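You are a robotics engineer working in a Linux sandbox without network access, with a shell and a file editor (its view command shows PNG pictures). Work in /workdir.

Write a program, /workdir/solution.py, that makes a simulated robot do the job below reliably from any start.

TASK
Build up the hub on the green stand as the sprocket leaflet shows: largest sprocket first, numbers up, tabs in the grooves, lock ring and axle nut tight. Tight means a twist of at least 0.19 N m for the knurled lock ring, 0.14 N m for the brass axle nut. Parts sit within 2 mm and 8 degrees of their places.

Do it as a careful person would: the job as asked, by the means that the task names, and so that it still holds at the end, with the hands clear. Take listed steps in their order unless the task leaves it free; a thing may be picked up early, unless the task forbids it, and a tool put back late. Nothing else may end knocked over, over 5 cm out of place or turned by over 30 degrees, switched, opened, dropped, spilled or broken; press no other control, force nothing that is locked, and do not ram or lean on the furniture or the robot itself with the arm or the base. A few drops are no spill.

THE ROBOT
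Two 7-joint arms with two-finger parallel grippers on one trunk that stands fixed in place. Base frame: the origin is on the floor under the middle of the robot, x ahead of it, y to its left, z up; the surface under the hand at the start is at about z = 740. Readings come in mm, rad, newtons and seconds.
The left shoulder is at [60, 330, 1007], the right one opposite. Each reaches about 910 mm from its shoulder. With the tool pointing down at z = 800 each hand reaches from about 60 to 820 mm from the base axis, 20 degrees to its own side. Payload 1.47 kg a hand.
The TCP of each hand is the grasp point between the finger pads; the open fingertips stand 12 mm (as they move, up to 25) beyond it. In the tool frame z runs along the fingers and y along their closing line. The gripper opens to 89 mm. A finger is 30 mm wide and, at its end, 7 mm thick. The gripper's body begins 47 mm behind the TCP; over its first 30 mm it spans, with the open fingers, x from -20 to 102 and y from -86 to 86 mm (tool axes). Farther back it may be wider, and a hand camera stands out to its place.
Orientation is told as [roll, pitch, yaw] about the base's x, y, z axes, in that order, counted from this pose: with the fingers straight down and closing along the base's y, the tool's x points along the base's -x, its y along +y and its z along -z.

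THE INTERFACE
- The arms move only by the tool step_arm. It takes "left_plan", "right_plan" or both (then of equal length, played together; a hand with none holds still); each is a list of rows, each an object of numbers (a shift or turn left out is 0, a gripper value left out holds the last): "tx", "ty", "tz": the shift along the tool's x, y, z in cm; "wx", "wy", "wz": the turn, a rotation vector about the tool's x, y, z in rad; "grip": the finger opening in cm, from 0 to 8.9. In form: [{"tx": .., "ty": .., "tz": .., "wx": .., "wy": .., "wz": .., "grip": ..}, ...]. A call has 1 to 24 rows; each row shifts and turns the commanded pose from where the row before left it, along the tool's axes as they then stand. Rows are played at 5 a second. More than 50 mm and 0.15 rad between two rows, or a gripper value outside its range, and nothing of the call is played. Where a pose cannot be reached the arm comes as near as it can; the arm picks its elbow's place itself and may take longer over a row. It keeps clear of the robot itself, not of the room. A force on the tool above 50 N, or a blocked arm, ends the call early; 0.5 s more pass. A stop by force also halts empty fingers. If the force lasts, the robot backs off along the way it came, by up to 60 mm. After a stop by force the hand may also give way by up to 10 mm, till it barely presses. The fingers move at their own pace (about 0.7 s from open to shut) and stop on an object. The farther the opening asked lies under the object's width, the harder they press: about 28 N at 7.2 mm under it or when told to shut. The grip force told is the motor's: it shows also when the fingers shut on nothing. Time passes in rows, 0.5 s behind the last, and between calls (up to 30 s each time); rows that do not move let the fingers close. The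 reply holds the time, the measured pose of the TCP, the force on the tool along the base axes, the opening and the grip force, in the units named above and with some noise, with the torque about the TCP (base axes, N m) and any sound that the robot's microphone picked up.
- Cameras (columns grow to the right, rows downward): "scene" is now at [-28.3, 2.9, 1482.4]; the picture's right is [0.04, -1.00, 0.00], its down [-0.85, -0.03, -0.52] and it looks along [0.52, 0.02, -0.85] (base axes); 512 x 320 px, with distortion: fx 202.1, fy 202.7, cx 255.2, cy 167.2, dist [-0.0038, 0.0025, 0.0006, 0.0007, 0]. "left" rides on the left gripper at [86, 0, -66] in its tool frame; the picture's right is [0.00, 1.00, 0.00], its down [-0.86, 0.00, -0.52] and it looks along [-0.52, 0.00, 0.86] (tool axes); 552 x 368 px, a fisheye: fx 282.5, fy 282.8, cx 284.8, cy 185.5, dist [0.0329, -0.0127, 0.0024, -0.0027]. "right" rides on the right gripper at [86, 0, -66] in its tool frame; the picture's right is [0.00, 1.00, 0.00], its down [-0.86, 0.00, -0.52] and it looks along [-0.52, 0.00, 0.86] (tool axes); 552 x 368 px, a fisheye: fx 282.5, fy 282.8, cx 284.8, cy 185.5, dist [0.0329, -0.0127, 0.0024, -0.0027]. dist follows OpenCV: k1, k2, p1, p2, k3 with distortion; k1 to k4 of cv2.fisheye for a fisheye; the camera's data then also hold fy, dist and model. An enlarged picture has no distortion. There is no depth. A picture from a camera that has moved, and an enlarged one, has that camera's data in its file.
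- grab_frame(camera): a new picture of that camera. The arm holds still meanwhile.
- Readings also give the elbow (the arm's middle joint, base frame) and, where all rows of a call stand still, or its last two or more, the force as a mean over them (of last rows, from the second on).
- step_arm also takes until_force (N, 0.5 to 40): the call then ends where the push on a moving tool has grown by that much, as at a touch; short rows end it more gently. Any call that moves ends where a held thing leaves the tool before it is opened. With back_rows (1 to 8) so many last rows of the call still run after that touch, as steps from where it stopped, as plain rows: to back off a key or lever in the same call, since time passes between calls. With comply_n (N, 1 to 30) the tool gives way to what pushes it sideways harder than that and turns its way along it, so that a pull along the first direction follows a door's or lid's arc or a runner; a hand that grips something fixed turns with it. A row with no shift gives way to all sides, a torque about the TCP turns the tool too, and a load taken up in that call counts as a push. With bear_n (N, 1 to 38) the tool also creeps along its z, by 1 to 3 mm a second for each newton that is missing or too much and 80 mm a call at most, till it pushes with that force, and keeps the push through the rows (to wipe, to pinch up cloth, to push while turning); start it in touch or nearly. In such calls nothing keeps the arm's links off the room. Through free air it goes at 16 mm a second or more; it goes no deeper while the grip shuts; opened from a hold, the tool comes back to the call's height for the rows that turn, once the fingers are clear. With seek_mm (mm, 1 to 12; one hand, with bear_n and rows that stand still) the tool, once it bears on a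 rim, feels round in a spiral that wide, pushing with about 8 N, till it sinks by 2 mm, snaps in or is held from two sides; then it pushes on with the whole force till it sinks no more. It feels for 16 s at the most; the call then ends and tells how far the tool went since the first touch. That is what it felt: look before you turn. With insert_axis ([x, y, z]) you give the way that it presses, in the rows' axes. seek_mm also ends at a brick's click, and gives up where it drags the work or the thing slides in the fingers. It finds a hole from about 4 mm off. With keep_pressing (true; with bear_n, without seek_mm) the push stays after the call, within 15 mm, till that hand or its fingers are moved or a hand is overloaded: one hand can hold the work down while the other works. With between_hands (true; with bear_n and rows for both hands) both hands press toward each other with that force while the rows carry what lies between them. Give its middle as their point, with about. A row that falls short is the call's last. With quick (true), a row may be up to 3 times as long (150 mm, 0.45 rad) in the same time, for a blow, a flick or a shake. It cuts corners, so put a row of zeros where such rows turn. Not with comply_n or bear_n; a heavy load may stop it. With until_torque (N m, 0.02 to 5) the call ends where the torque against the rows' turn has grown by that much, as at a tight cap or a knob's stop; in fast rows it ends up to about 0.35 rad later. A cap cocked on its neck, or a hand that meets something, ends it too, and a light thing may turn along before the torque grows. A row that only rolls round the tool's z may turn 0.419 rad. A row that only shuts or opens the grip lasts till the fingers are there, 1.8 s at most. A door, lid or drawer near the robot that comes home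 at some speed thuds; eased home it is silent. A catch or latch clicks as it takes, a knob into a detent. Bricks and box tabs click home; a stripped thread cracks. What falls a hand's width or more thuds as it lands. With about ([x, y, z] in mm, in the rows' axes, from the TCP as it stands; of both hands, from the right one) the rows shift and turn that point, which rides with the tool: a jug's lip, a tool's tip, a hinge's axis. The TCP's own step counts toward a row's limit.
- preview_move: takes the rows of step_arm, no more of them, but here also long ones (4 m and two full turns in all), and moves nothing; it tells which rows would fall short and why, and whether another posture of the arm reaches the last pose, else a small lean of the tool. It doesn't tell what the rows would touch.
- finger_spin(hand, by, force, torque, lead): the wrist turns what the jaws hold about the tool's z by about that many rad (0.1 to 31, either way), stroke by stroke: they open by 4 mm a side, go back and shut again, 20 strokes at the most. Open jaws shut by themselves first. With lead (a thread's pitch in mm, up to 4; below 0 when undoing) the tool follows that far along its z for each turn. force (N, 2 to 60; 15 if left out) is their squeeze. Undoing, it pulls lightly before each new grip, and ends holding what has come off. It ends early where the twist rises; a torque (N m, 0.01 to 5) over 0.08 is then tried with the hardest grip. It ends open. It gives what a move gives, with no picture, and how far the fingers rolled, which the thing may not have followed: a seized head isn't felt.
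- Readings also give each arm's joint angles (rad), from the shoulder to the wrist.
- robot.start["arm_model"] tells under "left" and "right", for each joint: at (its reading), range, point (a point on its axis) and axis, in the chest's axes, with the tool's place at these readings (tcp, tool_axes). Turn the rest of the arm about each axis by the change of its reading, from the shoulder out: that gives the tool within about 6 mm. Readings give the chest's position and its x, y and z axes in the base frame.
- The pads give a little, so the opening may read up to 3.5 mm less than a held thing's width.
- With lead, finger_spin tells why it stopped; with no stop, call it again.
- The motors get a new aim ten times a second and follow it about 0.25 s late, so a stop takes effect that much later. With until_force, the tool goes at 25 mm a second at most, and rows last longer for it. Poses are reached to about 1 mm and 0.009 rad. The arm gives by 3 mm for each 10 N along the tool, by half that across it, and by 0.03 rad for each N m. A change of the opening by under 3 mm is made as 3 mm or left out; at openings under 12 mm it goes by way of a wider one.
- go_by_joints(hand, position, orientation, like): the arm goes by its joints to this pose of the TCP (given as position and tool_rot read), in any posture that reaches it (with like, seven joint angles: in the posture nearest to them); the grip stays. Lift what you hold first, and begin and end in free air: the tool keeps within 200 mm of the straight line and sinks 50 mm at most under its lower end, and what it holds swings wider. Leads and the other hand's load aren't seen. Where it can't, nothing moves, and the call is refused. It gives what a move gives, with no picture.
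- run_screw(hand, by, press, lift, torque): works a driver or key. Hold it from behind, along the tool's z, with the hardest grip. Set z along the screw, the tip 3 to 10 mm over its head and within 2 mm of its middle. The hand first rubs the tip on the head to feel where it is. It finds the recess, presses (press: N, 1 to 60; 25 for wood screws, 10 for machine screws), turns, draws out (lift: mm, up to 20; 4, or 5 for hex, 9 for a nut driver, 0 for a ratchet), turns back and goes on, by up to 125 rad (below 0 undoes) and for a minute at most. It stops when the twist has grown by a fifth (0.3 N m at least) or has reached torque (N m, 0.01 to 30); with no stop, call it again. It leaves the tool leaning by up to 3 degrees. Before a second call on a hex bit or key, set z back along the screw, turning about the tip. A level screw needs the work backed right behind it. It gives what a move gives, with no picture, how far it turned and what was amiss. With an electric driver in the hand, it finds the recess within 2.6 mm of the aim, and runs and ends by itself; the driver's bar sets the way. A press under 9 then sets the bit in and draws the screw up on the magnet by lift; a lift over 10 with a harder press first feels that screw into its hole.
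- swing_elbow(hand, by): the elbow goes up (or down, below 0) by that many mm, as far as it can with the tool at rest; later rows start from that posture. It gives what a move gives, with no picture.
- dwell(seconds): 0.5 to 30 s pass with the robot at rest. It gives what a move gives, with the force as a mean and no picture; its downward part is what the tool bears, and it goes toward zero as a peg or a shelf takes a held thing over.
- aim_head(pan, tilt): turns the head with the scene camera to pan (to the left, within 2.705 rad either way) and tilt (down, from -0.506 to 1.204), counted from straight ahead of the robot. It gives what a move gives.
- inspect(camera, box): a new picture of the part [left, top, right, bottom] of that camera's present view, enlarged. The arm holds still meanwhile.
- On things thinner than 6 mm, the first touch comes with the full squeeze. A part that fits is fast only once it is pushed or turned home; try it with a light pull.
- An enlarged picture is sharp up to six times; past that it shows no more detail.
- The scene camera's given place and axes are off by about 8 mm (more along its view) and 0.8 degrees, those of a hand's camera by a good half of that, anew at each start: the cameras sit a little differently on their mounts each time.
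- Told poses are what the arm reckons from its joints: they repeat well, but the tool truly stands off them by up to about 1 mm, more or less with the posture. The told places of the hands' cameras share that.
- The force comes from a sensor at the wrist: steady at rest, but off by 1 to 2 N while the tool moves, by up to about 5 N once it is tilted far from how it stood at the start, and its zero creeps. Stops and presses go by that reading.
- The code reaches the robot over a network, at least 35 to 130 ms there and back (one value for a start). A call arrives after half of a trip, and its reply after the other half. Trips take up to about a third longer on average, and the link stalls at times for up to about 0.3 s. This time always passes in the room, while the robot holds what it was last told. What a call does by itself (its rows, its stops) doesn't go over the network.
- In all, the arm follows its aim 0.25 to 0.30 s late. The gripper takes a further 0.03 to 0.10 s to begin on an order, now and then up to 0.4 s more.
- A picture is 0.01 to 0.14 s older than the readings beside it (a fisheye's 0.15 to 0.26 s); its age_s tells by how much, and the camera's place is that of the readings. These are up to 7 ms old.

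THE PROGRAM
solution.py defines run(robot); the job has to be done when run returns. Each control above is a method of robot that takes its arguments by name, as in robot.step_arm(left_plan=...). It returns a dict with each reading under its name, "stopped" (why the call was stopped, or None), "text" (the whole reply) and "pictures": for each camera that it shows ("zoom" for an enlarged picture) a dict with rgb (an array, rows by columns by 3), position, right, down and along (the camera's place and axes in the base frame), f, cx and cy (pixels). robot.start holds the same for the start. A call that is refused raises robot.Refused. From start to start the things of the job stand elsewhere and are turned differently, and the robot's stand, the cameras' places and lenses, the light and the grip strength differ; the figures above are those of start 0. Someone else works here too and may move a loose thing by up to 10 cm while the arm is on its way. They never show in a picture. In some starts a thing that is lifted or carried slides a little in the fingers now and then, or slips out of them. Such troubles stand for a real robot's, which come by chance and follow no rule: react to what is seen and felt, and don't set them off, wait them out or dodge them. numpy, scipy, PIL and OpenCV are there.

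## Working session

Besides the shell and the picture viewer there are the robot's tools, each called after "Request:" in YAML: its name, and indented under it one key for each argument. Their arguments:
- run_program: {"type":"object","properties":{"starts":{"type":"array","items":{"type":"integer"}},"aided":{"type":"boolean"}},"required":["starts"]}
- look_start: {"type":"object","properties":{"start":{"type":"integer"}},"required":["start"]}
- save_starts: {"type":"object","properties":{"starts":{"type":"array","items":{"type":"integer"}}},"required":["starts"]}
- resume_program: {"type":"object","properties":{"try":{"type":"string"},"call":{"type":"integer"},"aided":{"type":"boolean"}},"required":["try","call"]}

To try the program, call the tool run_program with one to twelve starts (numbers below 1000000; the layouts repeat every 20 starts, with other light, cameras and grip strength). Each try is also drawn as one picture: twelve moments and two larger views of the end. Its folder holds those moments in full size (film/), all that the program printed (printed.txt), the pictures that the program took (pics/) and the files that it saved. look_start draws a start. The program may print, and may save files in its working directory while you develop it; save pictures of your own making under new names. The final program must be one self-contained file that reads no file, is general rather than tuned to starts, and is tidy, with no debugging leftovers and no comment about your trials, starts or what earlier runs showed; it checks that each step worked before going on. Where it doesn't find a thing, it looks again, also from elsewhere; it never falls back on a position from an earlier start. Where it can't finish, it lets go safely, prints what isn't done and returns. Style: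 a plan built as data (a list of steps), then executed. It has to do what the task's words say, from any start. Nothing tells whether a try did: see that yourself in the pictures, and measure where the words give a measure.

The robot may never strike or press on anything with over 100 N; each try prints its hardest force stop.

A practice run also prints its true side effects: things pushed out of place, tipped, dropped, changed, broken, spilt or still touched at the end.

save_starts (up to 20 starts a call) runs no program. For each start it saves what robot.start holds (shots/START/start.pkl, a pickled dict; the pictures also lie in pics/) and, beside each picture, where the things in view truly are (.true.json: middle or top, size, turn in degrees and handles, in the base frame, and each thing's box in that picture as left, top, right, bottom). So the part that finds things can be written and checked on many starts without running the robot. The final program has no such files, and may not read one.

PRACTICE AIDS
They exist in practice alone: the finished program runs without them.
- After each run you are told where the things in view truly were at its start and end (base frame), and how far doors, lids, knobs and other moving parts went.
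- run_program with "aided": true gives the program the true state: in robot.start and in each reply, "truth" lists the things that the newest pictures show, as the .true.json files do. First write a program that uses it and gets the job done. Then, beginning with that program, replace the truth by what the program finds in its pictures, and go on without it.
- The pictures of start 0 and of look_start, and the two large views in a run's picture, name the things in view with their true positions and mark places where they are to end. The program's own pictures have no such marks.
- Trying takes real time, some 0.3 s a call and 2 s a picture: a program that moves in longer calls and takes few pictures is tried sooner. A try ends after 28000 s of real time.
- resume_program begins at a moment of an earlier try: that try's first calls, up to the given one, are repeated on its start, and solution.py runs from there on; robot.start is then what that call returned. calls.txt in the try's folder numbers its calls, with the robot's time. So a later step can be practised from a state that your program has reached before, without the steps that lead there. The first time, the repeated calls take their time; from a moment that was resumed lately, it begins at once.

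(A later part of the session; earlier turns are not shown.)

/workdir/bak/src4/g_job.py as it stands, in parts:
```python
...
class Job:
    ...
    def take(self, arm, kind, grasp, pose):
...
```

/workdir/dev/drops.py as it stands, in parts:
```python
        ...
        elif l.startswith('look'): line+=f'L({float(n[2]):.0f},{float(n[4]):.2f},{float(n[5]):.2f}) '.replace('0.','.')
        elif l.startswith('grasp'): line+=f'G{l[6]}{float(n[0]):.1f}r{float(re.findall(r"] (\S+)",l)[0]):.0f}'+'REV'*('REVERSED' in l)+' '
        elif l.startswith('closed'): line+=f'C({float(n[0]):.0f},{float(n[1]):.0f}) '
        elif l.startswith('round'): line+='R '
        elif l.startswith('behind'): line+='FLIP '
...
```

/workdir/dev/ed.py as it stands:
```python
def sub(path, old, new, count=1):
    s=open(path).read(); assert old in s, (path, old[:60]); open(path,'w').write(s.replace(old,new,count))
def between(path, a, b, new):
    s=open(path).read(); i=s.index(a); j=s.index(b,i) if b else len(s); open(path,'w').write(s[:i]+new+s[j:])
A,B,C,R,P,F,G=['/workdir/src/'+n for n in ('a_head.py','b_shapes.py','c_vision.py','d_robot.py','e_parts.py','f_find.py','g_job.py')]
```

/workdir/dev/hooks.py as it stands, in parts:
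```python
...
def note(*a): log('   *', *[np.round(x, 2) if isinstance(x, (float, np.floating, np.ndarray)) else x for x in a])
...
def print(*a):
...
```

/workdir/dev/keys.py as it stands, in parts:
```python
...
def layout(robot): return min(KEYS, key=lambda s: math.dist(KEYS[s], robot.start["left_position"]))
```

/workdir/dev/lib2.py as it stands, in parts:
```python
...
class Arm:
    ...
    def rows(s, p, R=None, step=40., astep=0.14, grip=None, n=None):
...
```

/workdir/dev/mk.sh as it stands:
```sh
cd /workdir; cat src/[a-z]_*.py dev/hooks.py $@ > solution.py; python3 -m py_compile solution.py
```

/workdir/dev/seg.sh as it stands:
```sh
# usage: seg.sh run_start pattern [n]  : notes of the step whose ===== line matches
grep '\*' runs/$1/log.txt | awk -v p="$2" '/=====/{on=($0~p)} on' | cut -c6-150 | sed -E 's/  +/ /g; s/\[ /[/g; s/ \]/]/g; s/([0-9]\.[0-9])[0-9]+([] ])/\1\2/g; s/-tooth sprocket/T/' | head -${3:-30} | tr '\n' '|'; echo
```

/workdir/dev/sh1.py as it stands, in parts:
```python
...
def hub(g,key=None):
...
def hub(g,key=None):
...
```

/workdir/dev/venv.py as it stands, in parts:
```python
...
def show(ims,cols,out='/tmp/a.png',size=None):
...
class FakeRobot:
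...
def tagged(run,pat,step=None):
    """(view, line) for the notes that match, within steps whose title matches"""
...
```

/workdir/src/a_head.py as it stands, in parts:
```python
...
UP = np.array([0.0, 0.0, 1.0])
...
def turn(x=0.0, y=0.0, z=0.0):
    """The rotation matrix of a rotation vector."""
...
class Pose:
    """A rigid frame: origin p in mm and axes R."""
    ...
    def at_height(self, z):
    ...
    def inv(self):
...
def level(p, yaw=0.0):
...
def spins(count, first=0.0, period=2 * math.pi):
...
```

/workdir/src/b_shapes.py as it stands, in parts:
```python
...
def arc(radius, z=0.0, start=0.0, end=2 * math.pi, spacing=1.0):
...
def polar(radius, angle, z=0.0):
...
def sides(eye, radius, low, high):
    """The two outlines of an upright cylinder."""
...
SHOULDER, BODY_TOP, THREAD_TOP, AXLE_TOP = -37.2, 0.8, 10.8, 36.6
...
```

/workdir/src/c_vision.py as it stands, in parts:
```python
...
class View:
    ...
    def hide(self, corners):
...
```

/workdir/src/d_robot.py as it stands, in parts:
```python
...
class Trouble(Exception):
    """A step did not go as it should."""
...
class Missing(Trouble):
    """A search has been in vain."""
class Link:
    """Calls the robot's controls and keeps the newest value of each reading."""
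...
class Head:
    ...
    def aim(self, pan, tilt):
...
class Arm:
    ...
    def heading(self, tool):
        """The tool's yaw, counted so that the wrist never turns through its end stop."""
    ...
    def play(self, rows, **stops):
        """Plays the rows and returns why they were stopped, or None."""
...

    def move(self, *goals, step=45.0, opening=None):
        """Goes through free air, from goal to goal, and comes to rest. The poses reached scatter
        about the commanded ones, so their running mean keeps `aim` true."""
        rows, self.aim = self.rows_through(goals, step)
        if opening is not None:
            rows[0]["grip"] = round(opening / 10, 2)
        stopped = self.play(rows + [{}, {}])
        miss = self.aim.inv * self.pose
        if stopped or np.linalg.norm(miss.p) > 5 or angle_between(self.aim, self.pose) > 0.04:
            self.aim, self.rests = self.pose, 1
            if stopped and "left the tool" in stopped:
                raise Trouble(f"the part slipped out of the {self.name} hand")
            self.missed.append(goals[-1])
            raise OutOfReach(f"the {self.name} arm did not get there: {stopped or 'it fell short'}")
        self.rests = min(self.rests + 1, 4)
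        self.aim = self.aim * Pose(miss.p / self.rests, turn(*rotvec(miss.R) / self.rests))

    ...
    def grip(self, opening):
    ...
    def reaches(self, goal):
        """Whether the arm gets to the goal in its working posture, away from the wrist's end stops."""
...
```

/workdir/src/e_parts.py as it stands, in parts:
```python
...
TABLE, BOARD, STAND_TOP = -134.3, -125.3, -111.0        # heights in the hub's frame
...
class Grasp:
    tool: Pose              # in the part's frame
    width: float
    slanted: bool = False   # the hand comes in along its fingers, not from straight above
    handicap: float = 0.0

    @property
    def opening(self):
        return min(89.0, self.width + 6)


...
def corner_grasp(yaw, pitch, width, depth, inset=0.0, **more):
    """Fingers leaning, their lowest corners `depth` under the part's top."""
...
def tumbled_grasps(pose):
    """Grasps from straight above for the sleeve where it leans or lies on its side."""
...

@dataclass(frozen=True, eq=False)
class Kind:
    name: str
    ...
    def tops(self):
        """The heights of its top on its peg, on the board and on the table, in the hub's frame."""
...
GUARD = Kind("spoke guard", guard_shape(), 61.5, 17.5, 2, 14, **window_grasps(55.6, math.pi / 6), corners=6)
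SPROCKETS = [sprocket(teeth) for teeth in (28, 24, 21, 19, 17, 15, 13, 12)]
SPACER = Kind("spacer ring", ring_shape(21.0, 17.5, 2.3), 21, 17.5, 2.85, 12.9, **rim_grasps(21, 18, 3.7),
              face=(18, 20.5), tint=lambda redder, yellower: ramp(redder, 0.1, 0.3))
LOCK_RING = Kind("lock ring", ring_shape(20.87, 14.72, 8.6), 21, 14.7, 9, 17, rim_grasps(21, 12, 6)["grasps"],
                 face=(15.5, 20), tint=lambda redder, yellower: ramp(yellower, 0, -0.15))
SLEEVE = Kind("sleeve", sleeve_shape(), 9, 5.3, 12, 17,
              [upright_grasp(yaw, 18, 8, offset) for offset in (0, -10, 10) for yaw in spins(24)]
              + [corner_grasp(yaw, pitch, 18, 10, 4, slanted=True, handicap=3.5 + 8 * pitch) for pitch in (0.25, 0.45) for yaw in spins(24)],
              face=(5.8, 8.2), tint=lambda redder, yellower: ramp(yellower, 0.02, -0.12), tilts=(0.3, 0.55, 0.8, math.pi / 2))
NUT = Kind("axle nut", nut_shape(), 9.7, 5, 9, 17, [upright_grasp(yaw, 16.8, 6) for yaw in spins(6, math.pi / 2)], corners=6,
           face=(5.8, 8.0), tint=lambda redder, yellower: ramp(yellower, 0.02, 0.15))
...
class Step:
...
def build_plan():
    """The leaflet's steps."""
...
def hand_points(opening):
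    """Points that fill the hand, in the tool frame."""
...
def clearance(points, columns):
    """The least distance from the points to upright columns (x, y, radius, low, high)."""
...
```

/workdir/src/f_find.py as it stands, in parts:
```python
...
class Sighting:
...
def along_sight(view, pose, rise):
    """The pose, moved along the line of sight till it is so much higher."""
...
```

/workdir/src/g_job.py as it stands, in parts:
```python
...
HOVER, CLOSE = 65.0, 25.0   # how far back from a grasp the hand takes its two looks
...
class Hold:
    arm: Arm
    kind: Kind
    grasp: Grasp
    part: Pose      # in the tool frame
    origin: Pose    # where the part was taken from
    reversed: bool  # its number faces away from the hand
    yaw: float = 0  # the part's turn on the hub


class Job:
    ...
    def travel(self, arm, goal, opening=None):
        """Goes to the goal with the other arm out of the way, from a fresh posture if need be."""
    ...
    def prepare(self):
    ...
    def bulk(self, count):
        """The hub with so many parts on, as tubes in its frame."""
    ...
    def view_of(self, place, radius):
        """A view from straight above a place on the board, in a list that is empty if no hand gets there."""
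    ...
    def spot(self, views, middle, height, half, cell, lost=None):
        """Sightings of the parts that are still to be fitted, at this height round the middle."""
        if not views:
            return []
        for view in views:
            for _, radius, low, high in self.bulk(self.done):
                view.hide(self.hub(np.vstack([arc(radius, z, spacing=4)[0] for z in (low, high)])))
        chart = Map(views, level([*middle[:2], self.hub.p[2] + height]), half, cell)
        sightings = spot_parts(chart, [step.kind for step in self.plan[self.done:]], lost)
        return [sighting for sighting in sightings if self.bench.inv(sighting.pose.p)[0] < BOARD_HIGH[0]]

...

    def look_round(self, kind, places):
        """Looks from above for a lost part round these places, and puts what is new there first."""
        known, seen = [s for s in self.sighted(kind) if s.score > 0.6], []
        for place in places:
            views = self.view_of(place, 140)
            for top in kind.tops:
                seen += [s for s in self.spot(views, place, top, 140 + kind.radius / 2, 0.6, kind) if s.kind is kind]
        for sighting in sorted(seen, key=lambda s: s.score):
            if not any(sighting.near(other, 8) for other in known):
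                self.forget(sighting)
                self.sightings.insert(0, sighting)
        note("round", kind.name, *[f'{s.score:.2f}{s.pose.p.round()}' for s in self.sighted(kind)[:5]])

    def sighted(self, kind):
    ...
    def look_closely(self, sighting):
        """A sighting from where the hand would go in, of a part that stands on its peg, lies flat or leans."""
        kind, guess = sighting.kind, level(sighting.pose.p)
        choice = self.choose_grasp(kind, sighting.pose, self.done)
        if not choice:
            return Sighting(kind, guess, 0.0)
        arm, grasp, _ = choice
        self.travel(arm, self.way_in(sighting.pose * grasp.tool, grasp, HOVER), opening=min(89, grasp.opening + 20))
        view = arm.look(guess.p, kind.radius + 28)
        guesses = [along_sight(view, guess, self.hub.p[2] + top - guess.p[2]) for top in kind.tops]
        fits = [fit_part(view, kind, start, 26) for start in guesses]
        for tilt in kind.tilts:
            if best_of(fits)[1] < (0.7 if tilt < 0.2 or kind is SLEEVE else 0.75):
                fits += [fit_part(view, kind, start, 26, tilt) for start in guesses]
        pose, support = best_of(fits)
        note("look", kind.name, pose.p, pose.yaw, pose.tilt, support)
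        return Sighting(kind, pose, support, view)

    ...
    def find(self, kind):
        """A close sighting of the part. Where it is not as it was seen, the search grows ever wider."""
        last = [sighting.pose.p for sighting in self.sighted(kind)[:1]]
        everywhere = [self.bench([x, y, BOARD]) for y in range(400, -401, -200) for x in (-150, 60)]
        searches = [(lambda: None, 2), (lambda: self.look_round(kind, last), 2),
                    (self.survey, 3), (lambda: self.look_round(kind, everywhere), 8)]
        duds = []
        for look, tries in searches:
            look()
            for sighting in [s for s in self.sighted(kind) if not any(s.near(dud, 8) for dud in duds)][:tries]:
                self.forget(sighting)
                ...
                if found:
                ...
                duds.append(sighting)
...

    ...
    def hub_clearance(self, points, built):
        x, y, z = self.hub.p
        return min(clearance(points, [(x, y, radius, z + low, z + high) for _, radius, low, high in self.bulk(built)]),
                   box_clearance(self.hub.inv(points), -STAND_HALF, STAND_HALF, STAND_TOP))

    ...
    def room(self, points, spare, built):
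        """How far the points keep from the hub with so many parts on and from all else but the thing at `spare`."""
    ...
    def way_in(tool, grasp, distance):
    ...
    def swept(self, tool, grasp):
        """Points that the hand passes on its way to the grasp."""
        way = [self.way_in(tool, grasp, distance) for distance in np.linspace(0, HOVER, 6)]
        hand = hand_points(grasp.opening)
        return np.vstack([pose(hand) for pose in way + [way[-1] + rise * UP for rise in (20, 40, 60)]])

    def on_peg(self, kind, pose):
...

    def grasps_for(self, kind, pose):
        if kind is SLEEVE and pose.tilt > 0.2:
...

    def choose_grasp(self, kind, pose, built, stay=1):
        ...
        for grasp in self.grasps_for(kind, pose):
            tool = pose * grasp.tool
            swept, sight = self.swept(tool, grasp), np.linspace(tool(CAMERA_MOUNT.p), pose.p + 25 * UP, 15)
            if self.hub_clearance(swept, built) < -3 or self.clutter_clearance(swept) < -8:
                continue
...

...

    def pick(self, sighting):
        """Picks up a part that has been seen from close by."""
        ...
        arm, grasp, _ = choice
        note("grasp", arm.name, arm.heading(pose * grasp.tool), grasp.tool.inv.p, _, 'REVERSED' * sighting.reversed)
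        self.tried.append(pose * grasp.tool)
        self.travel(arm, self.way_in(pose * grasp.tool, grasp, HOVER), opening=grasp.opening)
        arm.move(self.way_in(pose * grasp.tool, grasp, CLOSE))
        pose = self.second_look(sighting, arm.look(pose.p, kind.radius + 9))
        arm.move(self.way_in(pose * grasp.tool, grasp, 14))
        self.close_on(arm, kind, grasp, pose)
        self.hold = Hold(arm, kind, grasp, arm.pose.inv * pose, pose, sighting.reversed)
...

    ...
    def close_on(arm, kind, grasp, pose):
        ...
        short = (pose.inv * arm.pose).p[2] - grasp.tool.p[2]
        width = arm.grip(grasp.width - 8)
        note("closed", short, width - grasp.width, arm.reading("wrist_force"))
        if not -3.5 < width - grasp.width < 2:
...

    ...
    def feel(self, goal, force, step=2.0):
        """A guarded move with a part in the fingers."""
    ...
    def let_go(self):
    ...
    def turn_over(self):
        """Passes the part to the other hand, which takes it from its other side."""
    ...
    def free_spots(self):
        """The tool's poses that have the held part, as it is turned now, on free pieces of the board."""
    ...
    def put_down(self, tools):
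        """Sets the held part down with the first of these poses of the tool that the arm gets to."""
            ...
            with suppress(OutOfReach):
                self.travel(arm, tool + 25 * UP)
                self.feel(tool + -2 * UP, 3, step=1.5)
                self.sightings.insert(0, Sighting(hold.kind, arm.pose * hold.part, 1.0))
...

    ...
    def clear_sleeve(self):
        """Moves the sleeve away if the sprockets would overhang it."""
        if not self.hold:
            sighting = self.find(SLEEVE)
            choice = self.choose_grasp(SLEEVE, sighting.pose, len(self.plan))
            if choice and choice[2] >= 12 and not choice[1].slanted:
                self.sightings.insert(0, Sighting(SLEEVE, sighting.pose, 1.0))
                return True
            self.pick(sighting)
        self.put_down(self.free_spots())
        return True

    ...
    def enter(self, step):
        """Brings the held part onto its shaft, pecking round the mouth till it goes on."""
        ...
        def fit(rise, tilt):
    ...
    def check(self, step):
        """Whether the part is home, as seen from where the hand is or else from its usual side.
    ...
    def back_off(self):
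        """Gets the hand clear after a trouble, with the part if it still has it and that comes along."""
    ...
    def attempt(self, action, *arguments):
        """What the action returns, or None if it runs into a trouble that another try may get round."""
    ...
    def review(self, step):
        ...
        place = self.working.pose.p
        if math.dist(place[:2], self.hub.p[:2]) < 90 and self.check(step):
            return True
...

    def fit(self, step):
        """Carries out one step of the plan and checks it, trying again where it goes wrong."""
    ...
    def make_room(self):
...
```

```bash
cd /workdir && cat > /tmp/e2.py <<'EOF'
exec(open('/workdir/dev/ed.py').read())
# guarded free moves
sub(R,'''    def move(self, *goals, step=45.0, opening=None):''','''    def move(self, *goals, step=45.0, opening=None, **stops):''')
sub(R,'''        stopped = self.play(rows + [{}, {}])
        miss''','''        stopped = self.play(rows + [{}, {}], **stops)
        miss''')
# hooks
sub(P,'''    handicap: float = 0.0

    @property''','''    drags: bool = False     # it only serves to pull the part along
    handicap: float = 0.0

    @property''')
sub(P,'''@dataclass(frozen=True, eq=False)
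class Kind:''','''def hooks(kind, pose):
    """Holds for reaching under the stack: shut fingers in the part's bore, or round a small part."""
    width, inset = (0, 0) if kind.bore > 10 else (22, 4)
    middle = level(pose([0, 0, -kind.height / 2]))
    tools = [middle * corner_grasp(yaw, pitch, width, 0, inset).tool for pitch in (0.9, 0.65) for yaw in spins(24)]
    return [Grasp(pose.inv * tool, width, slanted=True, drags=True) for tool in tools]


@dataclass(frozen=True, eq=False)
class Kind:''')
# finding
sub(G,'''            for _, radius, low, high in self.bulk(self.done):
                view.hide(self.hub(np.vstack([arc(radius, z, spacing=4)[0] for z in (low, high)])))
''','''            for _, radius, low, high in self.bulk(self.done):
                if high > height:
                    view.hide(self.hub(np.vstack([arc(radius, z, spacing=4)[0] for z in (max(low, height), high)])))
''')
between(G,'    def look_round(self, kind, places):','        for sighting in sorted(seen','''    def off_axis(self, place):
        return math.dist(place[:2], self.hub.p[:2])

    def look_round(self, kind, places):
        """Looks from above for a lost part round these places, and puts what is new there first.
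        Near the hub it looks on the stack, and under it from all sides."""
        known, seen = [s for s in self.sighted(kind) if s.score > 0.6], []
        if any(self.off_axis(place) < 110 for place in places):
            top = min(self.plan[self.done].seat, BODY_TOP) + kind.height
            seen = self.spot(self.view_of(self.hub.p, 110), self.hub.p, top, 65 + kind.radius, 0.5, kind)
            seen = [s for s in seen if self.off_axis(s.pose.p) < GUARD.radius]
            places = [place for place in places if self.off_axis(place) >= 110] + [self.bench(polar(125, a)) for a in spins(4)]
        for place in places:
            views = self.view_of(place, 140)
            for top in kind.tops:
                seen += self.spot(views, place, top, 140 + kind.radius / 2, 0.6, kind)
        seen = [s for s in seen if s.kind is kind]
''')
sub(G,'''        guesses = [along_sight(view, guess, self.hub.p[2] + top - guess.p[2]) for top in kind.tops]
''','''        rises = (0, -5, 5) if self.on_stack(guess) else [self.hub.p[2] + top - guess.p[2] for top in kind.tops]
        guesses = [along_sight(view, guess, rise) for rise in rises]
''')
sub(G,'''        searches = [(lambda: None, 2), (lambda: self.look_round(kind, last), 2),''','''        searches = [(lambda: None, 3), (lambda: self.look_round(kind, last), 3),''')
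# clearance
sub(G,'''        x, y, z = self.hub.p
        return min(clearance(points, [(x, y, radius, z + low, z + high) for _, radius, low, high in self.bulk(built)]),''','''        """How far the points keep from the stand and the hub, whose thin discs are taken as thicker."""
        x, y, z = self.hub.p
        return min(clearance(points, [(x, y, radius, z + low - 12, z + high) for _, radius, low, high in self.bulk(built)]),''')
sub(G,'''        """Points that the hand passes on its way to the grasp."""
        way = [self.way_in(tool, grasp, distance) for distance in np.linspace(0, HOVER, 6)]
        hand = hand_points(grasp.opening)
        return np.vstack([pose(hand) for pose in way + [way[-1] + rise * UP for rise in (20, 40, 60)]])
''','''        """Points that the hand passes on its way to the grasp, short of the last bit, which it feels."""
        way = [self.way_in(tool, grasp, distance) for distance in np.linspace(6, HOVER, 6)]
        hand = hand_points(grasp.opening)
        return np.vstack([pose(hand) for pose in way + [way[-1] + rise * UP for rise in (20, 40, 60, 85)]])
''')
between(G,'    def grasps_for(self, kind, pose):','            tool = pose * grasp.tool\n            swept, sight','''    def on_stack(self, pose):
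        return pose.p[2] > self.hub.p[2] + SHOULDER - 20

    def choose_grasp(self, kind, pose, built, stay=1):
        """The arm and grasp for a part, and the room that they leave; or None. A part that cannot
        be lifted past the hub with so many parts on gets a hold that drags it."""
        if kind is SLEEVE and pose.tilt > 0.2:
            grasps = tumbled_grasps(pose)
        else:
            grasps = kind.low_grasps if kind.low_grasps and (self.tried or not self.on_peg(kind, pose)) else kind.grasps
        gap = np.inf if self.on_stack(pose) else self.off_axis(pose.p) - kind.radius - max(tube[1] for tube in self.bulk(built))
        choice = self.best_grasp([grasp for grasp in grasps if grasp.slanted or gap > 3], pose, built, stay)
        return choice or self.best_grasp(hooks(kind, pose) if gap < 50 else [], pose, built, stay)

    def best_grasp(self, grasps, pose, built, stay):
        """Of the grasps in reach, the one that leaves the most room and is the most natural."""
        options = []
        for grasp in grasps:
''')
sub(G,"self.hub_clearance(swept, built) < -3 or","self.hub_clearance(swept, built) < 1 or")
# picking
between(G,'    def pick(self, sighting):','        note("grasp"','''    def take(self, kind):
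        """Finds and picks up a part, after dragging it clear of the hub if need be."""
        for _ in range(4):
            sighting = self.find(kind)
            arm, grasp, _ = self.choose_grasp(kind, sighting.pose, self.done, stay=10) or (None,) * 3
            if not arm:
                break
            self.tried.append(sighting.pose * grasp.tool)
            self.travel(arm, self.way_in(sighting.pose * grasp.tool, grasp, HOVER), opening=grasp.opening)
            (self.drag if grasp.drags else self.pick)(arm, grasp, sighting)
            if self.hold:
                return
        raise Trouble(f"the {kind.name} is out of reach")

    def freest_way(self, arm, grasp, sighting):
        """The shift along the board that takes a hooked part clear of the hub and meets the least."""
        place, radius = sighting.pose.p, sighting.kind.radius
        moving = np.vstack([arm.aim(hand_points(grasp.opening)) + 4 * UP, arc(radius, spacing=6)[0] + place])
        shifts = [np.array(polar(length, angle)) for length in (30, 50, 70, 95) for angle in spins(16)]
        shifts = [s for s in shifts if self.off_axis(place + s) > max(120, radius + 75) and arm.reaches(arm.aim + s)]
        return max(shifts, default=np.zeros(3), key=lambda shift: -0.05 * np.linalg.norm(shift) + sum(
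            min(self.room(moving + share * shift, place, self.done), 8) for share in (0.33, 0.67, 1)))

    def drag(self, arm, grasp, sighting):
        """Pulls a part from under the stack to where a hand can come down on it."""
        kind, tool = sighting.kind, sighting.pose * grasp.tool
        note("hook", arm.name, arm.heading(tool), tool.R[2, 2], (sighting.pose.p - self.hub.p))
        try:
            arm.move(self.way_in(tool, grasp, 10), until_force=6)
            if not arm.feel(tool, 2.5, step=1):
                arm.feel(tool + -16 * UP, 2.5, step=1)
            arm.move(arm.aim + 0.5 * UP)
            if grasp.width:
                arm.grip(8)
            start = arm.aim.p
            arm.feel(arm.aim + self.freest_way(arm, grasp, sighting), 5, step=3)
            arm.feel(arm.aim + -16 * UP, 2.5, step=1)
            note("dragged", start - tool.p, arm.aim.p - start, arm.opening)
        finally:
            arm.grip(grasp.opening)
            end = arm.aim.p
            arm.feel(self.way_in(arm.aim, grasp, HOVER), 12, step=5)
        self.sightings.insert(0, Sighting(kind, (sighting.pose + (end - start)).at_height(self.hub.p[2] + kind.tops[1]), 1.0))

    def pick(self, arm, grasp, sighting):
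        """Picks up a part that has been seen from close by."""
        kind, pose = sighting.kind, sighting.pose
''')
sub(G,'''grasp.tool.inv.p, _, 'REVERSED\'''','''grasp.tool.inv.p, self.room(self.swept(pose * grasp.tool, grasp), pose.p, self.done), 'REVERSED\'''')
sub(G,'''        self.tried.append(pose * grasp.tool)
        self.travel(arm, self.way_in(pose * grasp.tool, grasp, HOVER), opening=grasp.opening)
        arm.move(self.way_in(pose * grasp.tool, grasp, CLOSE))
''','''        arm.move(self.way_in(pose * grasp.tool, grasp, CLOSE), until_force=8)
''')
sub(G,"        arm.move(self.way_in(pose * grasp.tool, grasp, 14))\n","        arm.move(self.way_in(pose * grasp.tool, grasp, 14), until_force=8)\n")
sub(G,'''        width = arm.grip(grasp.width - 8)
        note("closed"''','''        if short > 7:
            raise Trouble(f"the fingers do not get down to the {kind.name}")
        width = arm.grip(grasp.width - 8)
        note("closed"''')
sub(G,'''                self.travel(arm, tool + 25 * UP)
''','''                self.travel(arm, tool + (hold.kind.radius + 10) * UP)
''')
sub(G,'''            if choice and choice[2] >= 12 and not choice[1].slanted:
                self.sightings.insert(0, Sighting(SLEEVE, sighting.pose, 1.0))
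                return True
            self.pick(sighting)
''','''            clear = choice and choice[2] >= 12 and not choice[1].slanted
            self.sightings.insert(0, Sighting(SLEEVE, sighting.pose, 1.0) if clear else sighting)
            if clear:
                return True
            self.take(SLEEVE)
''')
sub(G,'''        if not self.hold:
            self.pick(self.find(step.kind))
        if self.hold.reversed:
            self.turn_over()''','''        if self.hold and self.hold.tries > 1:
            self.put_down(self.free_spots())
        if not self.hold:
            self.take(step.kind)
        self.hold.tries += 1
        if self.hold.reversed:
            self.turn_over()''')
sub(G,'''    yaw: float = 0  # the part's turn on the hub
''','''    yaw: float = 0  # the part's turn on the hub
    tries: int = 0
''')
sub(G,"if math.dist(place[:2], self.hub.p[:2]) < 90 and self.check(step):","if self.off_axis(place) < 90 and self.check(step):")
EOF
python3 /tmp/e2.py; grep -n "self.pick\|grasps_for" src/*.py; sh dev/mk.sh
```

```text
src/g_job.py:363:            (self.drag if grasp.drags else self.pick)(arm, grasp, sighting)
```

```bash
cd /workdir && for d in runs/03[0-9]_start*; do grep -h "head error" $d/log.txt 2>/dev/null| head -1 | cut -c10-42 | tr '\n' ' '; done | tr -s ' ' | cut -c1-900; echo; cat > /tmp/cov.py <<'EOF'
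exec(open('dev/venv.py').read())
Arm.follows=lambda s,*g: True
job=Job(FakeRobot(0),build_plan())
hubs=[([440,0,874.3],0.0),([560,60,874.3],0.2)]
job.hub=job.bench=level(*hubs[int(sys.argv[1])])
# re-picks on the hub
if sys.argv[1]=='0':
  for k,st in enumerate(job.plan):
    job.tried=[Pose()]; out=[]
    for rise in (1.5,6,st.mouth-st.seat):
        c=job.choose_grasp(st.kind,job.hub*level([0,0,st.top+rise]),k); out.append(c and round(c[2],1))
    print(k,st.kind.name,out)
job.tried=[]
for kind,built in ((SPACER,14),(NUT,18)):
    print(kind.name)
    for x in range(120,-121,-30):
        row=''
        for y in range(120,-121,-30):
            on=max(abs(x),abs(y))<57
            if math.hypot(x,y)<29+kind.radius*0.8: row+=' '; continue
            near=max(abs(x),abs(y))-57
            z=STAND_TOP+kind.height if on else BOARD+kind.height+(max(0,1-near/kind.radius)*12)
            c=job.choose_grasp(kind,job.hub*level([x,y,z]),built)
            row+='-' if not c else ('H' if c[0].side>0 else 'h') if c[1].drags else ('G' if c[0].side>0 else 'g')
        print(row,flush=True)
EOF
(timeout 550 python3 /tmp/cov.py 0 > /tmp/c0.txt 2>&1 &) ; timeout 550 python3 /tmp/cov.py 1 > /tmp/c1.txt 2>&1; sleep 25; head -19 /tmp/c0.txt; paste <(tail -n +20 /tmp/c0.txt) /tmp/c1.txt
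```

```text
[435.05 -40.17 874.59] 0.0 head e [435.09 -39.67 875.01] 0.01 head [385.39 59.44 874.47] -0.0 head [485.01 -39.93 874.78] 0.0 head e [434.9 -90.27 874.63] 0.0 head e [435.07 -39.96 874.63] 0.0 head e [385.31 59.34 874.23] 0.0 head e [385.66 -39.64 875.24] -0.0 head [534.83 10.36 874.67] 0.0 head e [535.21 -89.87 874.74] 0.0 head e [385.15 9.4 874.02] 0.0 head e [384.84 9.21 874.2 ] 0.0 head e [435.78 -40.37 875.11] -0.0 head [434.84 8.99 874.79] 0.0 head e [484.38 -90.33 873.36] 0.0 head e [435.08 9.12 873.86] 0.0 head e [384.93 10.22 874.9 ] 0.0 head e [434.39 -40.12 874.24] 0.0 head e [385.07 59.89 874.63] 0.0 head e [485.74 -40.82 874.64] 0.0 head e [534.79 10.12 874.74] 0.0 head e [385.12 9.77 874.86] 0.0 head e [435.45 -40.89 874.78] 0.0 head e [435.26 -40.08 874.35] 0.0 head e [385.1 58.67 874.19] -0.0 head [485.1 -40.3 874.3] 0.0 head erro [435.23 9.69 874.42] 0.0 head e [385.57 9

0 spoke guard [-9.3, -8.6, -4.9]
1 28-tooth sprocket [-9.3, -9.8, -4.9]
2 spacer ring [-8.1, -10.1, -4.9]
3 24-tooth sprocket [-10.1, -8.1, -4.9]
4 spacer ring [-9.8, -5.3, -4.9]
5 21-tooth sprocket [-7.8, -4.9, -4.9]
6 spacer ring [-4.9, -4.9, -4.9]
7 19-tooth sprocket [-4.9, -4.9, -4.9]
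8 spacer ring [-4.9, -4.9, -4.9]
9 17-tooth sprocket [-4.9, -4.9, -4.9]
10 spacer ring [-4.9, -4.9, -4.9]
11 15-tooth sprocket [-4.9, -4.9, -4.9]
12 spacer ring [-4.9, -4.9, -4.9]
13 13-tooth sprocket [-4.9, -4.9, -4.9]
14 spacer ring [-4.9, -4.9, -4.9]
15 12-tooth sprocket [-4.9, -3.8, -4.9]
16 lock ring [0.8, 5.2, 9.3]
17 sleeve [7.1, 7.1, 12]
18 axle nut [6.5, 6.9, 12]
spacer ring	spacer ring
GGGgGGggg	GGGGGGGGg
GGGHHhgGg	GGGHHhGGg
GHHHHhhhg	GHHH-hhhg
GHH   hhg	GHH   hhg
GHH   hhg	GHH   hhg
GHH   hhg	GHH   hhg
GHHHHHhhg	GHHHHHhhg
GGGHHhgGg	GGGHHhGGg
GGGGGGggg	GGGGGGGgg
axle nut	axle nut
GGGGGGggg	GGGGGG---
GgGgHGGGg	GGGGHGGGg
GgHHHhhGG	GGHHHhhGG
GHHH hhhG	GHHH -hhG
gHH   hhG	GHH   hhG
	gHHH hhhG
	GgHHHHhGG
	GGggHGGGg
	GGGGGGGgg
```

```bash
cd /workdir && cat > dev/t11.py <<'EOF'

def subplan(kinds):
    full, plan, height = build_plan(), [], SHOULDER
    for kind in kinds:
        step = [s for s in full if s.kind is kind][0]; full.remove(step)
        if step.mouth == BODY_TOP: step = Step(step.kind, BODY_TOP, height); height += step.kind.height
        plan.append(step)
    return plan + full

class TimeUp(Exception): pass

def run(robot):
    t0 = _time.time(); call = Link.__call__
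    def timed(self, control, **a):
        if _time.time() - t0 > LIMIT * 60: raise TimeUp
        return call(self, control, **a)
    Link.__call__ = timed
    try: test(robot)
    except TimeUp: note('GIVING UP time'); print('time up')

def test(robot):
    K = {k.corners: k for k in SPROCKETS}; L = layout(robot)
    rng = np.random.default_rng(int(robot.start["pictures"]["scene"]["rgb"].sum()) + SEED)
    kinds = [[GUARD, K[28], SPACER, K[21], SPACER, K[17], SPACER, K[13], SLEEVE, NUT],
             [GUARD, K[24], SPACER, K[19], SPACER, K[15], SPACER, K[12], LOCK_RING, SLEEVE]][L % 2]
    job = Job(robot, subplan(kinds)); job.prepare(); job.make_room()
    state = dict(at=None, want=False)
    play, close_on = Arm.play, Job.close_on
    def closed(arm, kind, grasp, pose):
        close_on(arm, kind, grasp, pose)
        if state['want']: state.update(want=False, at=float(rng.uniform(*RANGE)))
    Job.close_on = staticmethod(closed)
    def slipping(self, rows, **stops):
        if state['at'] is not None and job.hold and not stops:
            q = self.pose
            for k, row in enumerate(rows):
                q = q * Pose([10 * row.get(n, 0) for n in ('tx', 'ty', 'tz')], turn(*[row.get(n, 0) for n in ('wx', 'wy', 'wz')]))
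                if (job.off_axis((q * job.hold.part).p) < state['at'] and q.p[2] > job.hub.p[2] + 30) or (k == len(rows) - 1 and len(rows) > 8):
                    state['at'] = None; w = job.hold.grasp.width
                    play(self, rows[:k + 1] + [{}]); play(self, [{'grip': round(min(89, w + 6) / 10, 2)}, {}, {}]); play(self, [{'grip': round((w - 8) / 10, 2)}, {}])
                    note('DROP', job.hold.kind.name, (self.pose * job.hold.part).p - job.hub.p)
                    return 'the held thing left the tool'
        return play(self, rows, **stops)
    Arm.play = slipping
    def no_screw(self, step):
        self.enter(step); self.back_off(); self.put_down(self.free_spots()); raise Missing('fine')
    Job.screw_on = no_screw
    for n in range(len(kinds)):
        step = job.plan[job.done]
        note("=====", job.done, step.kind.name); state.update(want=n > 0, at=None)
        try:
            job.fit(step); job.done += 1
        except Trouble as e:
            note('GIVING UP', e); print('FAILED', step.kind.name, e)
            if job.hold: job.attempt(job.put_back)
            if job.hold: job.let_go()
            job.plan.pop(job.done); height = SHOULDER
            for k, step in enumerate(job.plan[:len(kinds)]):
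                if step.mouth == BODY_TOP: job.plan[k] = Step(step.kind, BODY_TOP, height); height += step.kind.height
        pending = [step.kind for step in job.plan[job.done:]]
        job.sightings = [s for s in job.sightings if s.kind in pending]
    job.attempt(job.park)
SEED, RANGE, LIMIT = 0, (50, 130), 35
EOF
sed -i "s/        elif l.startswith('round'): line+='R '/        elif l.startswith('round'): line+='R '\n        elif l.startswith('hook'): line+='HOOK'+str([round(float(x)) for x in n[-3:]]).replace(' ','')+' '\n        elif l.startswith('dragged'): line+='DRAG'+str([round(float(x)) for x in n[2:5]]).replace(' ','')+' '/" dev/drops.py; sh dev/mk.sh dev/keys.py dev/t11.py
```

```text
(no output)
```

Request:
run_program:
  starts: [2,5]
  aided: true

```text
start 2: the program ran to its end; ended at 1152 s after 561 calls; force stops 0; side effects: none; picture: runs/040_start2/film.png
truly, at the start (base frame, mm): spoke guard middle [518.0, 320.0, 762.0], turned -90.0 degrees; twenty-eight-tooth sprocket middle [522.0, 170.0, 762.0], turned -90.0 degrees; spacer ring middle [302.0, 231.0, 760.0], turned -90.0 degrees; twenty-four-tooth sprocket middle [525.0, -290.0, 762.0], turned -90.0 degrees; spacer ring middle [308.0, 161.0, 760.0], turned -90.0 degrees; twenty-one-tooth sprocket middle [360.0, 315.0, 762.0], turned -90.0 degrees; spacer ring middle [308.0, 91.0, 760.0], turned -90.0 degrees; nineteen-tooth sprocket middle [535.0, -160.0, 762.0], turned -90.0 degrees; spacer ring middle [308.0, -73.0, 760.0], turned -90.0 degrees; seventeen-tooth sprocket middle [395.0, 189.0, 762.0], turned -90.0 degrees; spacer ring middle [315.0, -141.0, 760.0], turned -90.0 degrees; fifteen-tooth sprocket middle [435.0, -141.0, 762.0], turned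 -90.0 degrees; spacer ring middle [318.0, -209.0, 760.0], turned -90.0 degrees; thirteen-tooth sprocket middle [312.0, 9.0, 762.0], turned -90.0 degrees; spacer ring middle [330.0, -277.0, 760.0], turned -90.0 degrees; twelve-tooth sprocket middle [418.0, -236.0, 762.0], turned -90.0 degrees
truly, at the end (base frame, mm): spoke guard middle [435.0, 10.0, 838.0], turned -54.0 degrees; twenty-eight-tooth sprocket middle [421.0, 127.0, 758.0], turned -168.0 degrees; spacer ring middle [397.0, 85.0, 751.0], turned -150.0 degrees; twenty-four-tooth sprocket middle [525.0, -290.0, 762.0], turned -90.0 degrees; spacer ring middle [435.0, 9.0, 845.0], turned -90.0 degrees; twenty-one-tooth sprocket middle [435.0, 10.0, 843.0], turned -90.0 degrees; spacer ring middle [308.0, 91.0, 760.0], turned -90.0 degrees; nineteen-tooth sprocket middle [535.0, -160.0, 762.0], turned -90.0 degrees; spacer ring middle [308.0, -73.0, 760.0], turned -90.0 degrees; seventeen-tooth sprocket middle [398.0, 181.0, 762.0], turned -91.0 degrees; spacer ring middle [435.0, 9.0, 840.0], turned -89.0 degrees; fifteen-tooth sprocket middle [435.0, -141.0, 762.0], turned -90.0 degrees; spacer ring middle [398.0, -87.0, 750.0], turned -90.0 degrees; thirteen-tooth sprocket middle [312.0, 9.0, 762.0], turned -90.0 degrees; spacer ring middle [330.0, -277.0, 760.0], turned -90.0 degrees; twelve-tooth sprocket middle [418.0, -236.0, 762.0], turned -90.0 degrees
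FAILED 28-tooth sprocket the 28-tooth sprocket is nowhere to be seen within reach
time up

start 5: the program ran to its end; ended at 1226 s after 633 calls; force stops 0; side effects: none; picture: runs/040_start5/film.png
truly, at the start (base frame, mm): spoke guard middle [518.0, 220.0, 762.0], turned -90.0 degrees; twenty-eight-tooth sprocket middle [522.0, 70.0, 762.0], turned -90.0 degrees; spacer ring middle [302.0, 131.0, 760.0], turned -90.0 degrees; twenty-four-tooth sprocket middle [525.0, -390.0, 762.0], turned -90.0 degrees; spacer ring middle [308.0, 61.0, 760.0], turned -90.0 degrees; twenty-one-tooth sprocket middle [360.0, 215.0, 762.0], turned -90.0 degrees; spacer ring middle [308.0, -9.0, 760.0], turned -90.0 degrees; nineteen-tooth sprocket middle [535.0, -260.0, 762.0], turned -90.0 degrees; spacer ring middle [308.0, -173.0, 760.0], turned -90.0 degrees; seventeen-tooth sprocket middle [395.0, 89.0, 762.0], turned -90.0 degrees; spacer ring middle [315.0, -241.0, 760.0], turned -90.0 degrees; fifteen-tooth sprocket middle [435.0, -241.0, 762.0], turned -90.0 degrees; spacer ring middle [318.0, -309.0, 760.0], turned -90.0 degrees; thirteen-tooth sprocket middle [312.0, -91.0, 762.0], turned -90.0 degrees; spacer ring middle [330.0, -377.0, 760.0], turned -90.0 degrees; twelve-tooth sprocket middle [418.0, -336.0, 762.0], turned -90.0 degrees
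truly, at the end (base frame, mm): spoke guard middle [436.0, -90.0, 838.0], turned -90.0 degrees; twenty-eight-tooth sprocket middle [522.0, 70.0, 762.0], turned -90.0 degrees; spacer ring middle [418.0, 20.0, 750.0], turned 114.0 degrees; twenty-four-tooth sprocket middle [435.0, -90.0, 840.0], turned -90.0 degrees; spacer ring middle [308.0, 61.0, 760.0], turned -90.0 degrees; twenty-one-tooth sprocket middle [360.0, 215.0, 762.0], turned -90.0 degrees; spacer ring middle [435.0, -90.0, 842.0], turned -98.0 degrees; nineteen-tooth sprocket middle [436.0, -90.0, 845.0], turned -90.0 degrees; spacer ring middle [308.0, -173.0, 760.0], turned -90.0 degrees; seventeen-tooth sprocket middle [395.0, 89.0, 762.0], turned -90.0 degrees; spacer ring middle [436.0, -91.0, 847.0], turned -90.0 degrees; fifteen-tooth sprocket middle [277.0, -50.0, 757.0], turned 25.0 degrees; spacer ring middle [396.0, -186.0, 750.0], turned -80.0 degrees; thirteen-tooth sprocket middle [314.0, -92.0, 762.0], turned -80.0 degrees; spacer ring middle [331.0, -377.0, 760.0], turned -90.0 degrees; twelve-tooth sprocket middle [419.0, -336.0, 762.0], turned -90.0 degrees
time up
```

```bash
cd /workdir; ls runs | tail -3; python3 dev/drops.py 040 700
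```

```text
039_start8
040_start2
040_start5
## 040_start2
1 28T FAIL: D[38,68,65] S(-3,0.3) S(1,0.2) R L(759,.09,.27) R R L(760,.03,.34) 
1 spacer ring: D[-36,74,61] S(22,0.2) S(46,0.2) R L(749,.67,.74) L(752,.36,.68) HOOK[-26,82,-123] DRAG[0,-15,6] !left arm did not! R L(749,.68,.80) L(749,.68,.81) HOOK[-35,77,-126] DRAG[2,-9,9] L(749,.13,.67) HOOK[-38,75,-126] DRAG[9,-14,14] L(753,.70,.31) L(755,.03,.30) L(754,.00,.32) R L(761,.01,.81) Gr-1.4r24 C(0,-0) S(-0,0.7) 
2 21T: D[13,48,74] S(32,0.3) S(28,0.3) R L(761,.14,.86) Gl2.0r2 C(1,0) S(-0,0.8) 
3 spacer ring: D[-41,-98,62] R L(763,.00,.88) Gl1.4r24 C(0,-0) S(-0,0.8) 
4 17T FAIL: !fingers did not close! R L(764,.23,.68) L(764,.23,.67) Gl1.8r16 C(5,-9) !fingers did not close! R L(764,.21,.71) L(764,.21,.69) Gl1.1r33 C(5,-7) !fingers did not close! R L(764,.24,.71) L(764,.24,.69) Gl2.1r17 C(0,-7) !fingers did not close! R L(763,.36,.70) L(764,.35,.68) Gl2.4r16 !fin
## 040_start5
1 24T: D[33,-110,64] R L(760,.18,.88) Gr-1.1r5 C(0,-0) S(-0,0.8) 
2 spacer ring: D[-12,47,61] S(28,0.3) S(7,0.2) R L(752,.01,.72) Gr-1.4r6 !fingers do not get! R L(753,.01,.78) Gr-1.1r5 !fingers do not get! R L(752,.01,.73) Gr-1.4r6 C(5,-8) !fingers did not close! R L(752,.01,.85) Gl1.4r4 C(7,-8) !fingers did not close! R L(761,.01,.72) Gr-1.4r33 C(0,0) S(-0,0.8) 
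3 19T: D[25,-85,71] S(1,0.3) S(3,0.3) R L(765,.34,.91) L(765,.35,.92) HOOK[21,-74,-110] DRAG[-9,20,0] L(765,.36,.90) L(765,.36,.90) HOOK[39,-72,-110] DRAG[-10,88,-36] L(763,.25,.15) L(740,.79,.25) L(752,.81,.20) R L(751,.00,.78) Gr-3.2r2 C(0,0) S(-0,0.8) 
4 spacer ring: D[-41,-96,61] R L(762,.01,.75) Gr-1.4r33 C(-1,-0) S(-0,0.8) 
5 15T FAIL: D[6,-36,66] S(24,0.4) S(23,0.3) R L(752,.00,.72) Gr-1.6r17REV C(0,-11) !fingers did not close! R L(751,.00,.72) Gr-1.7r15REV C(1,-8) !fingers did not close! R L(751,.00,.71) Gr-0.5r12REV C(1,0) R L(751,.00,.77) Gr-0.9r12 C(1,-8) !fingers did not close! R L(751,.00,.79) Gr-3.1r16 C(0,0) S
```

```bash
cd /workdir && sh dev/seg.sh 040_start2 "1 28" 14 | tr '|' '\n' | cut -c1-170; sh dev/seg.sh 040_start5 "2 spacer" 24 | tr '|' '\n' | cut -c1-170;  sh dev/seg.sh 040_start5 "4 spacer" 9 | tr '|' '\n' | cut -c1-170 | tail -4; cat > /tmp/v.py <<'EOF'
exec(open('dev/venv.py').read())
L=tagged('040_start2','look 28','1 28'); M=tagged('040_start2','look spacer','1 spacer'); N=tagged('040_start5','again','2 spacer'); O=tagged('040_start5','again','5 15'); Q=tagged('040_start2','again','4 17')
show([L[1][0].rgb,M[1][0].rgb,N[1][0].rgb,O[1][0].rgb,O[-1][0].rgb,Q[1][0].rgb],3,size=500)
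EOF
python3 /tmp/v.py
```

```text
===== 1 28T
look 28T [522.5 170.3 762.8] -0.0 0.0 0.92
grasp left 1.0 [-10.0 -0. 18.0] 38.9 
again [522.5 170.3 762.6] -0.0 0.0 0.9 0.88
closed -0.1 -0.7 [-0.3 -0.4 -0.3]
DROP 28T [37.6 68.4 64.9]
TROUBLE the part slipped out of the left hand
seat 28T [-0.6 -0.9 -2.7] 12.7 -29.7 0.29
seat 28T [0.4 -2.1 1.0] 0.8 88.9 0.25
round 28T 0.22[363. 310. 762.]
look 28T [361.3 317.0 758.9] 0.0 0.0 0.27
round 28T 0.27[360. 316. 764.]
hub [435.2 10.3 874.8] -0.0 head error [-12.3 -4.7 -0.] [(array([435.23, 10.31, 874.8]), -0.0), (array([435.33, 8.72, 874.1]), 0.0
13T 0.91[-122. -2.] 0.37[-17. -245.] 0.31[-120. -149.] 0.30[-107. -284.]

===== 2 spacer ring
look spacer ring [301.5 131.8 761.9] 0.0 0.0 0.89
grasp left 1.4 [0. 0. 20.0] 28.1 
again [301.6 131.8 762.5] 0.0 0.0 0.7 0.81
closed 0.4 -0.1 [0. 0.3 -0.3]
DROP spacer ring [-11.5 47.2 61.1]
TROUBLE the part slipped out of the left hand
seat spacer ring [0.6 1.1 27.6] 0.3 -0.0 0.27
seat spacer ring [0.3 1.2 6.5] 19.9 0.5 0.2
round spacer ring 0.90[417. 19. 752.] 0.81[312. -313. 743.] 0.78[309. -242. 743.] 0.68[303. -170. 743.] 0.24[526. 73. 743.]
look spacer ring [417.5 19.6 752.4] -0.0 0.0 0.72
grasp right -1.4 [-14.1 -0. 19.8] 6.1 
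again [417.8 19.7 752.2] -0.0 0.0 0.7 0.9
TROUBLE the fingers do not get down to the spacer ring
round spacer ring 0.89[416. 20. 752.] 0.75[300. -10. 743.] 0.74[299. 62. 743.] 0.22[527. 74. 743.] 0.81[312. -313. 743.]
look spacer ring [417.6 20.0 752.8] -0.0 0.0 0.78
grasp right -1.0 [-14.1 -0. 19.8] 4.9 
again [417.6 19.9 752.1] -0.0 0.0 0.7 0.92
TROUBLE the fingers do not get down to the spacer ring
round spacer ring 0.90[416. 19. 752.] 0.22[527. 74. 743.] 0.75[300. -10. 743.] 0.74[299. 62. 743.] 0.81[312. -313. 743.]
look spacer ring [417.8 19.6 752.2] -0.0 0.0 0.73
grasp right -1.4 [-14.1 -0. 19.8] 6.0 
again [417.8 19.7 751.6] 0.0 0.0 0.7 0.87
closed 5.2 -7.7 [0.2 -0.1 1.1]

TROUBLE the part slipped out of the right hand
round spacer ring 0.94[316. -240. 762.] 0.91[307. 62. 762.] 0.90[396. -186. 752.] 0.51[424. 15. 762.] 0.26[539. -261. 752.]
look spacer ring [315.5 -240.3 761.7] 0.0 0.0 0.75
```

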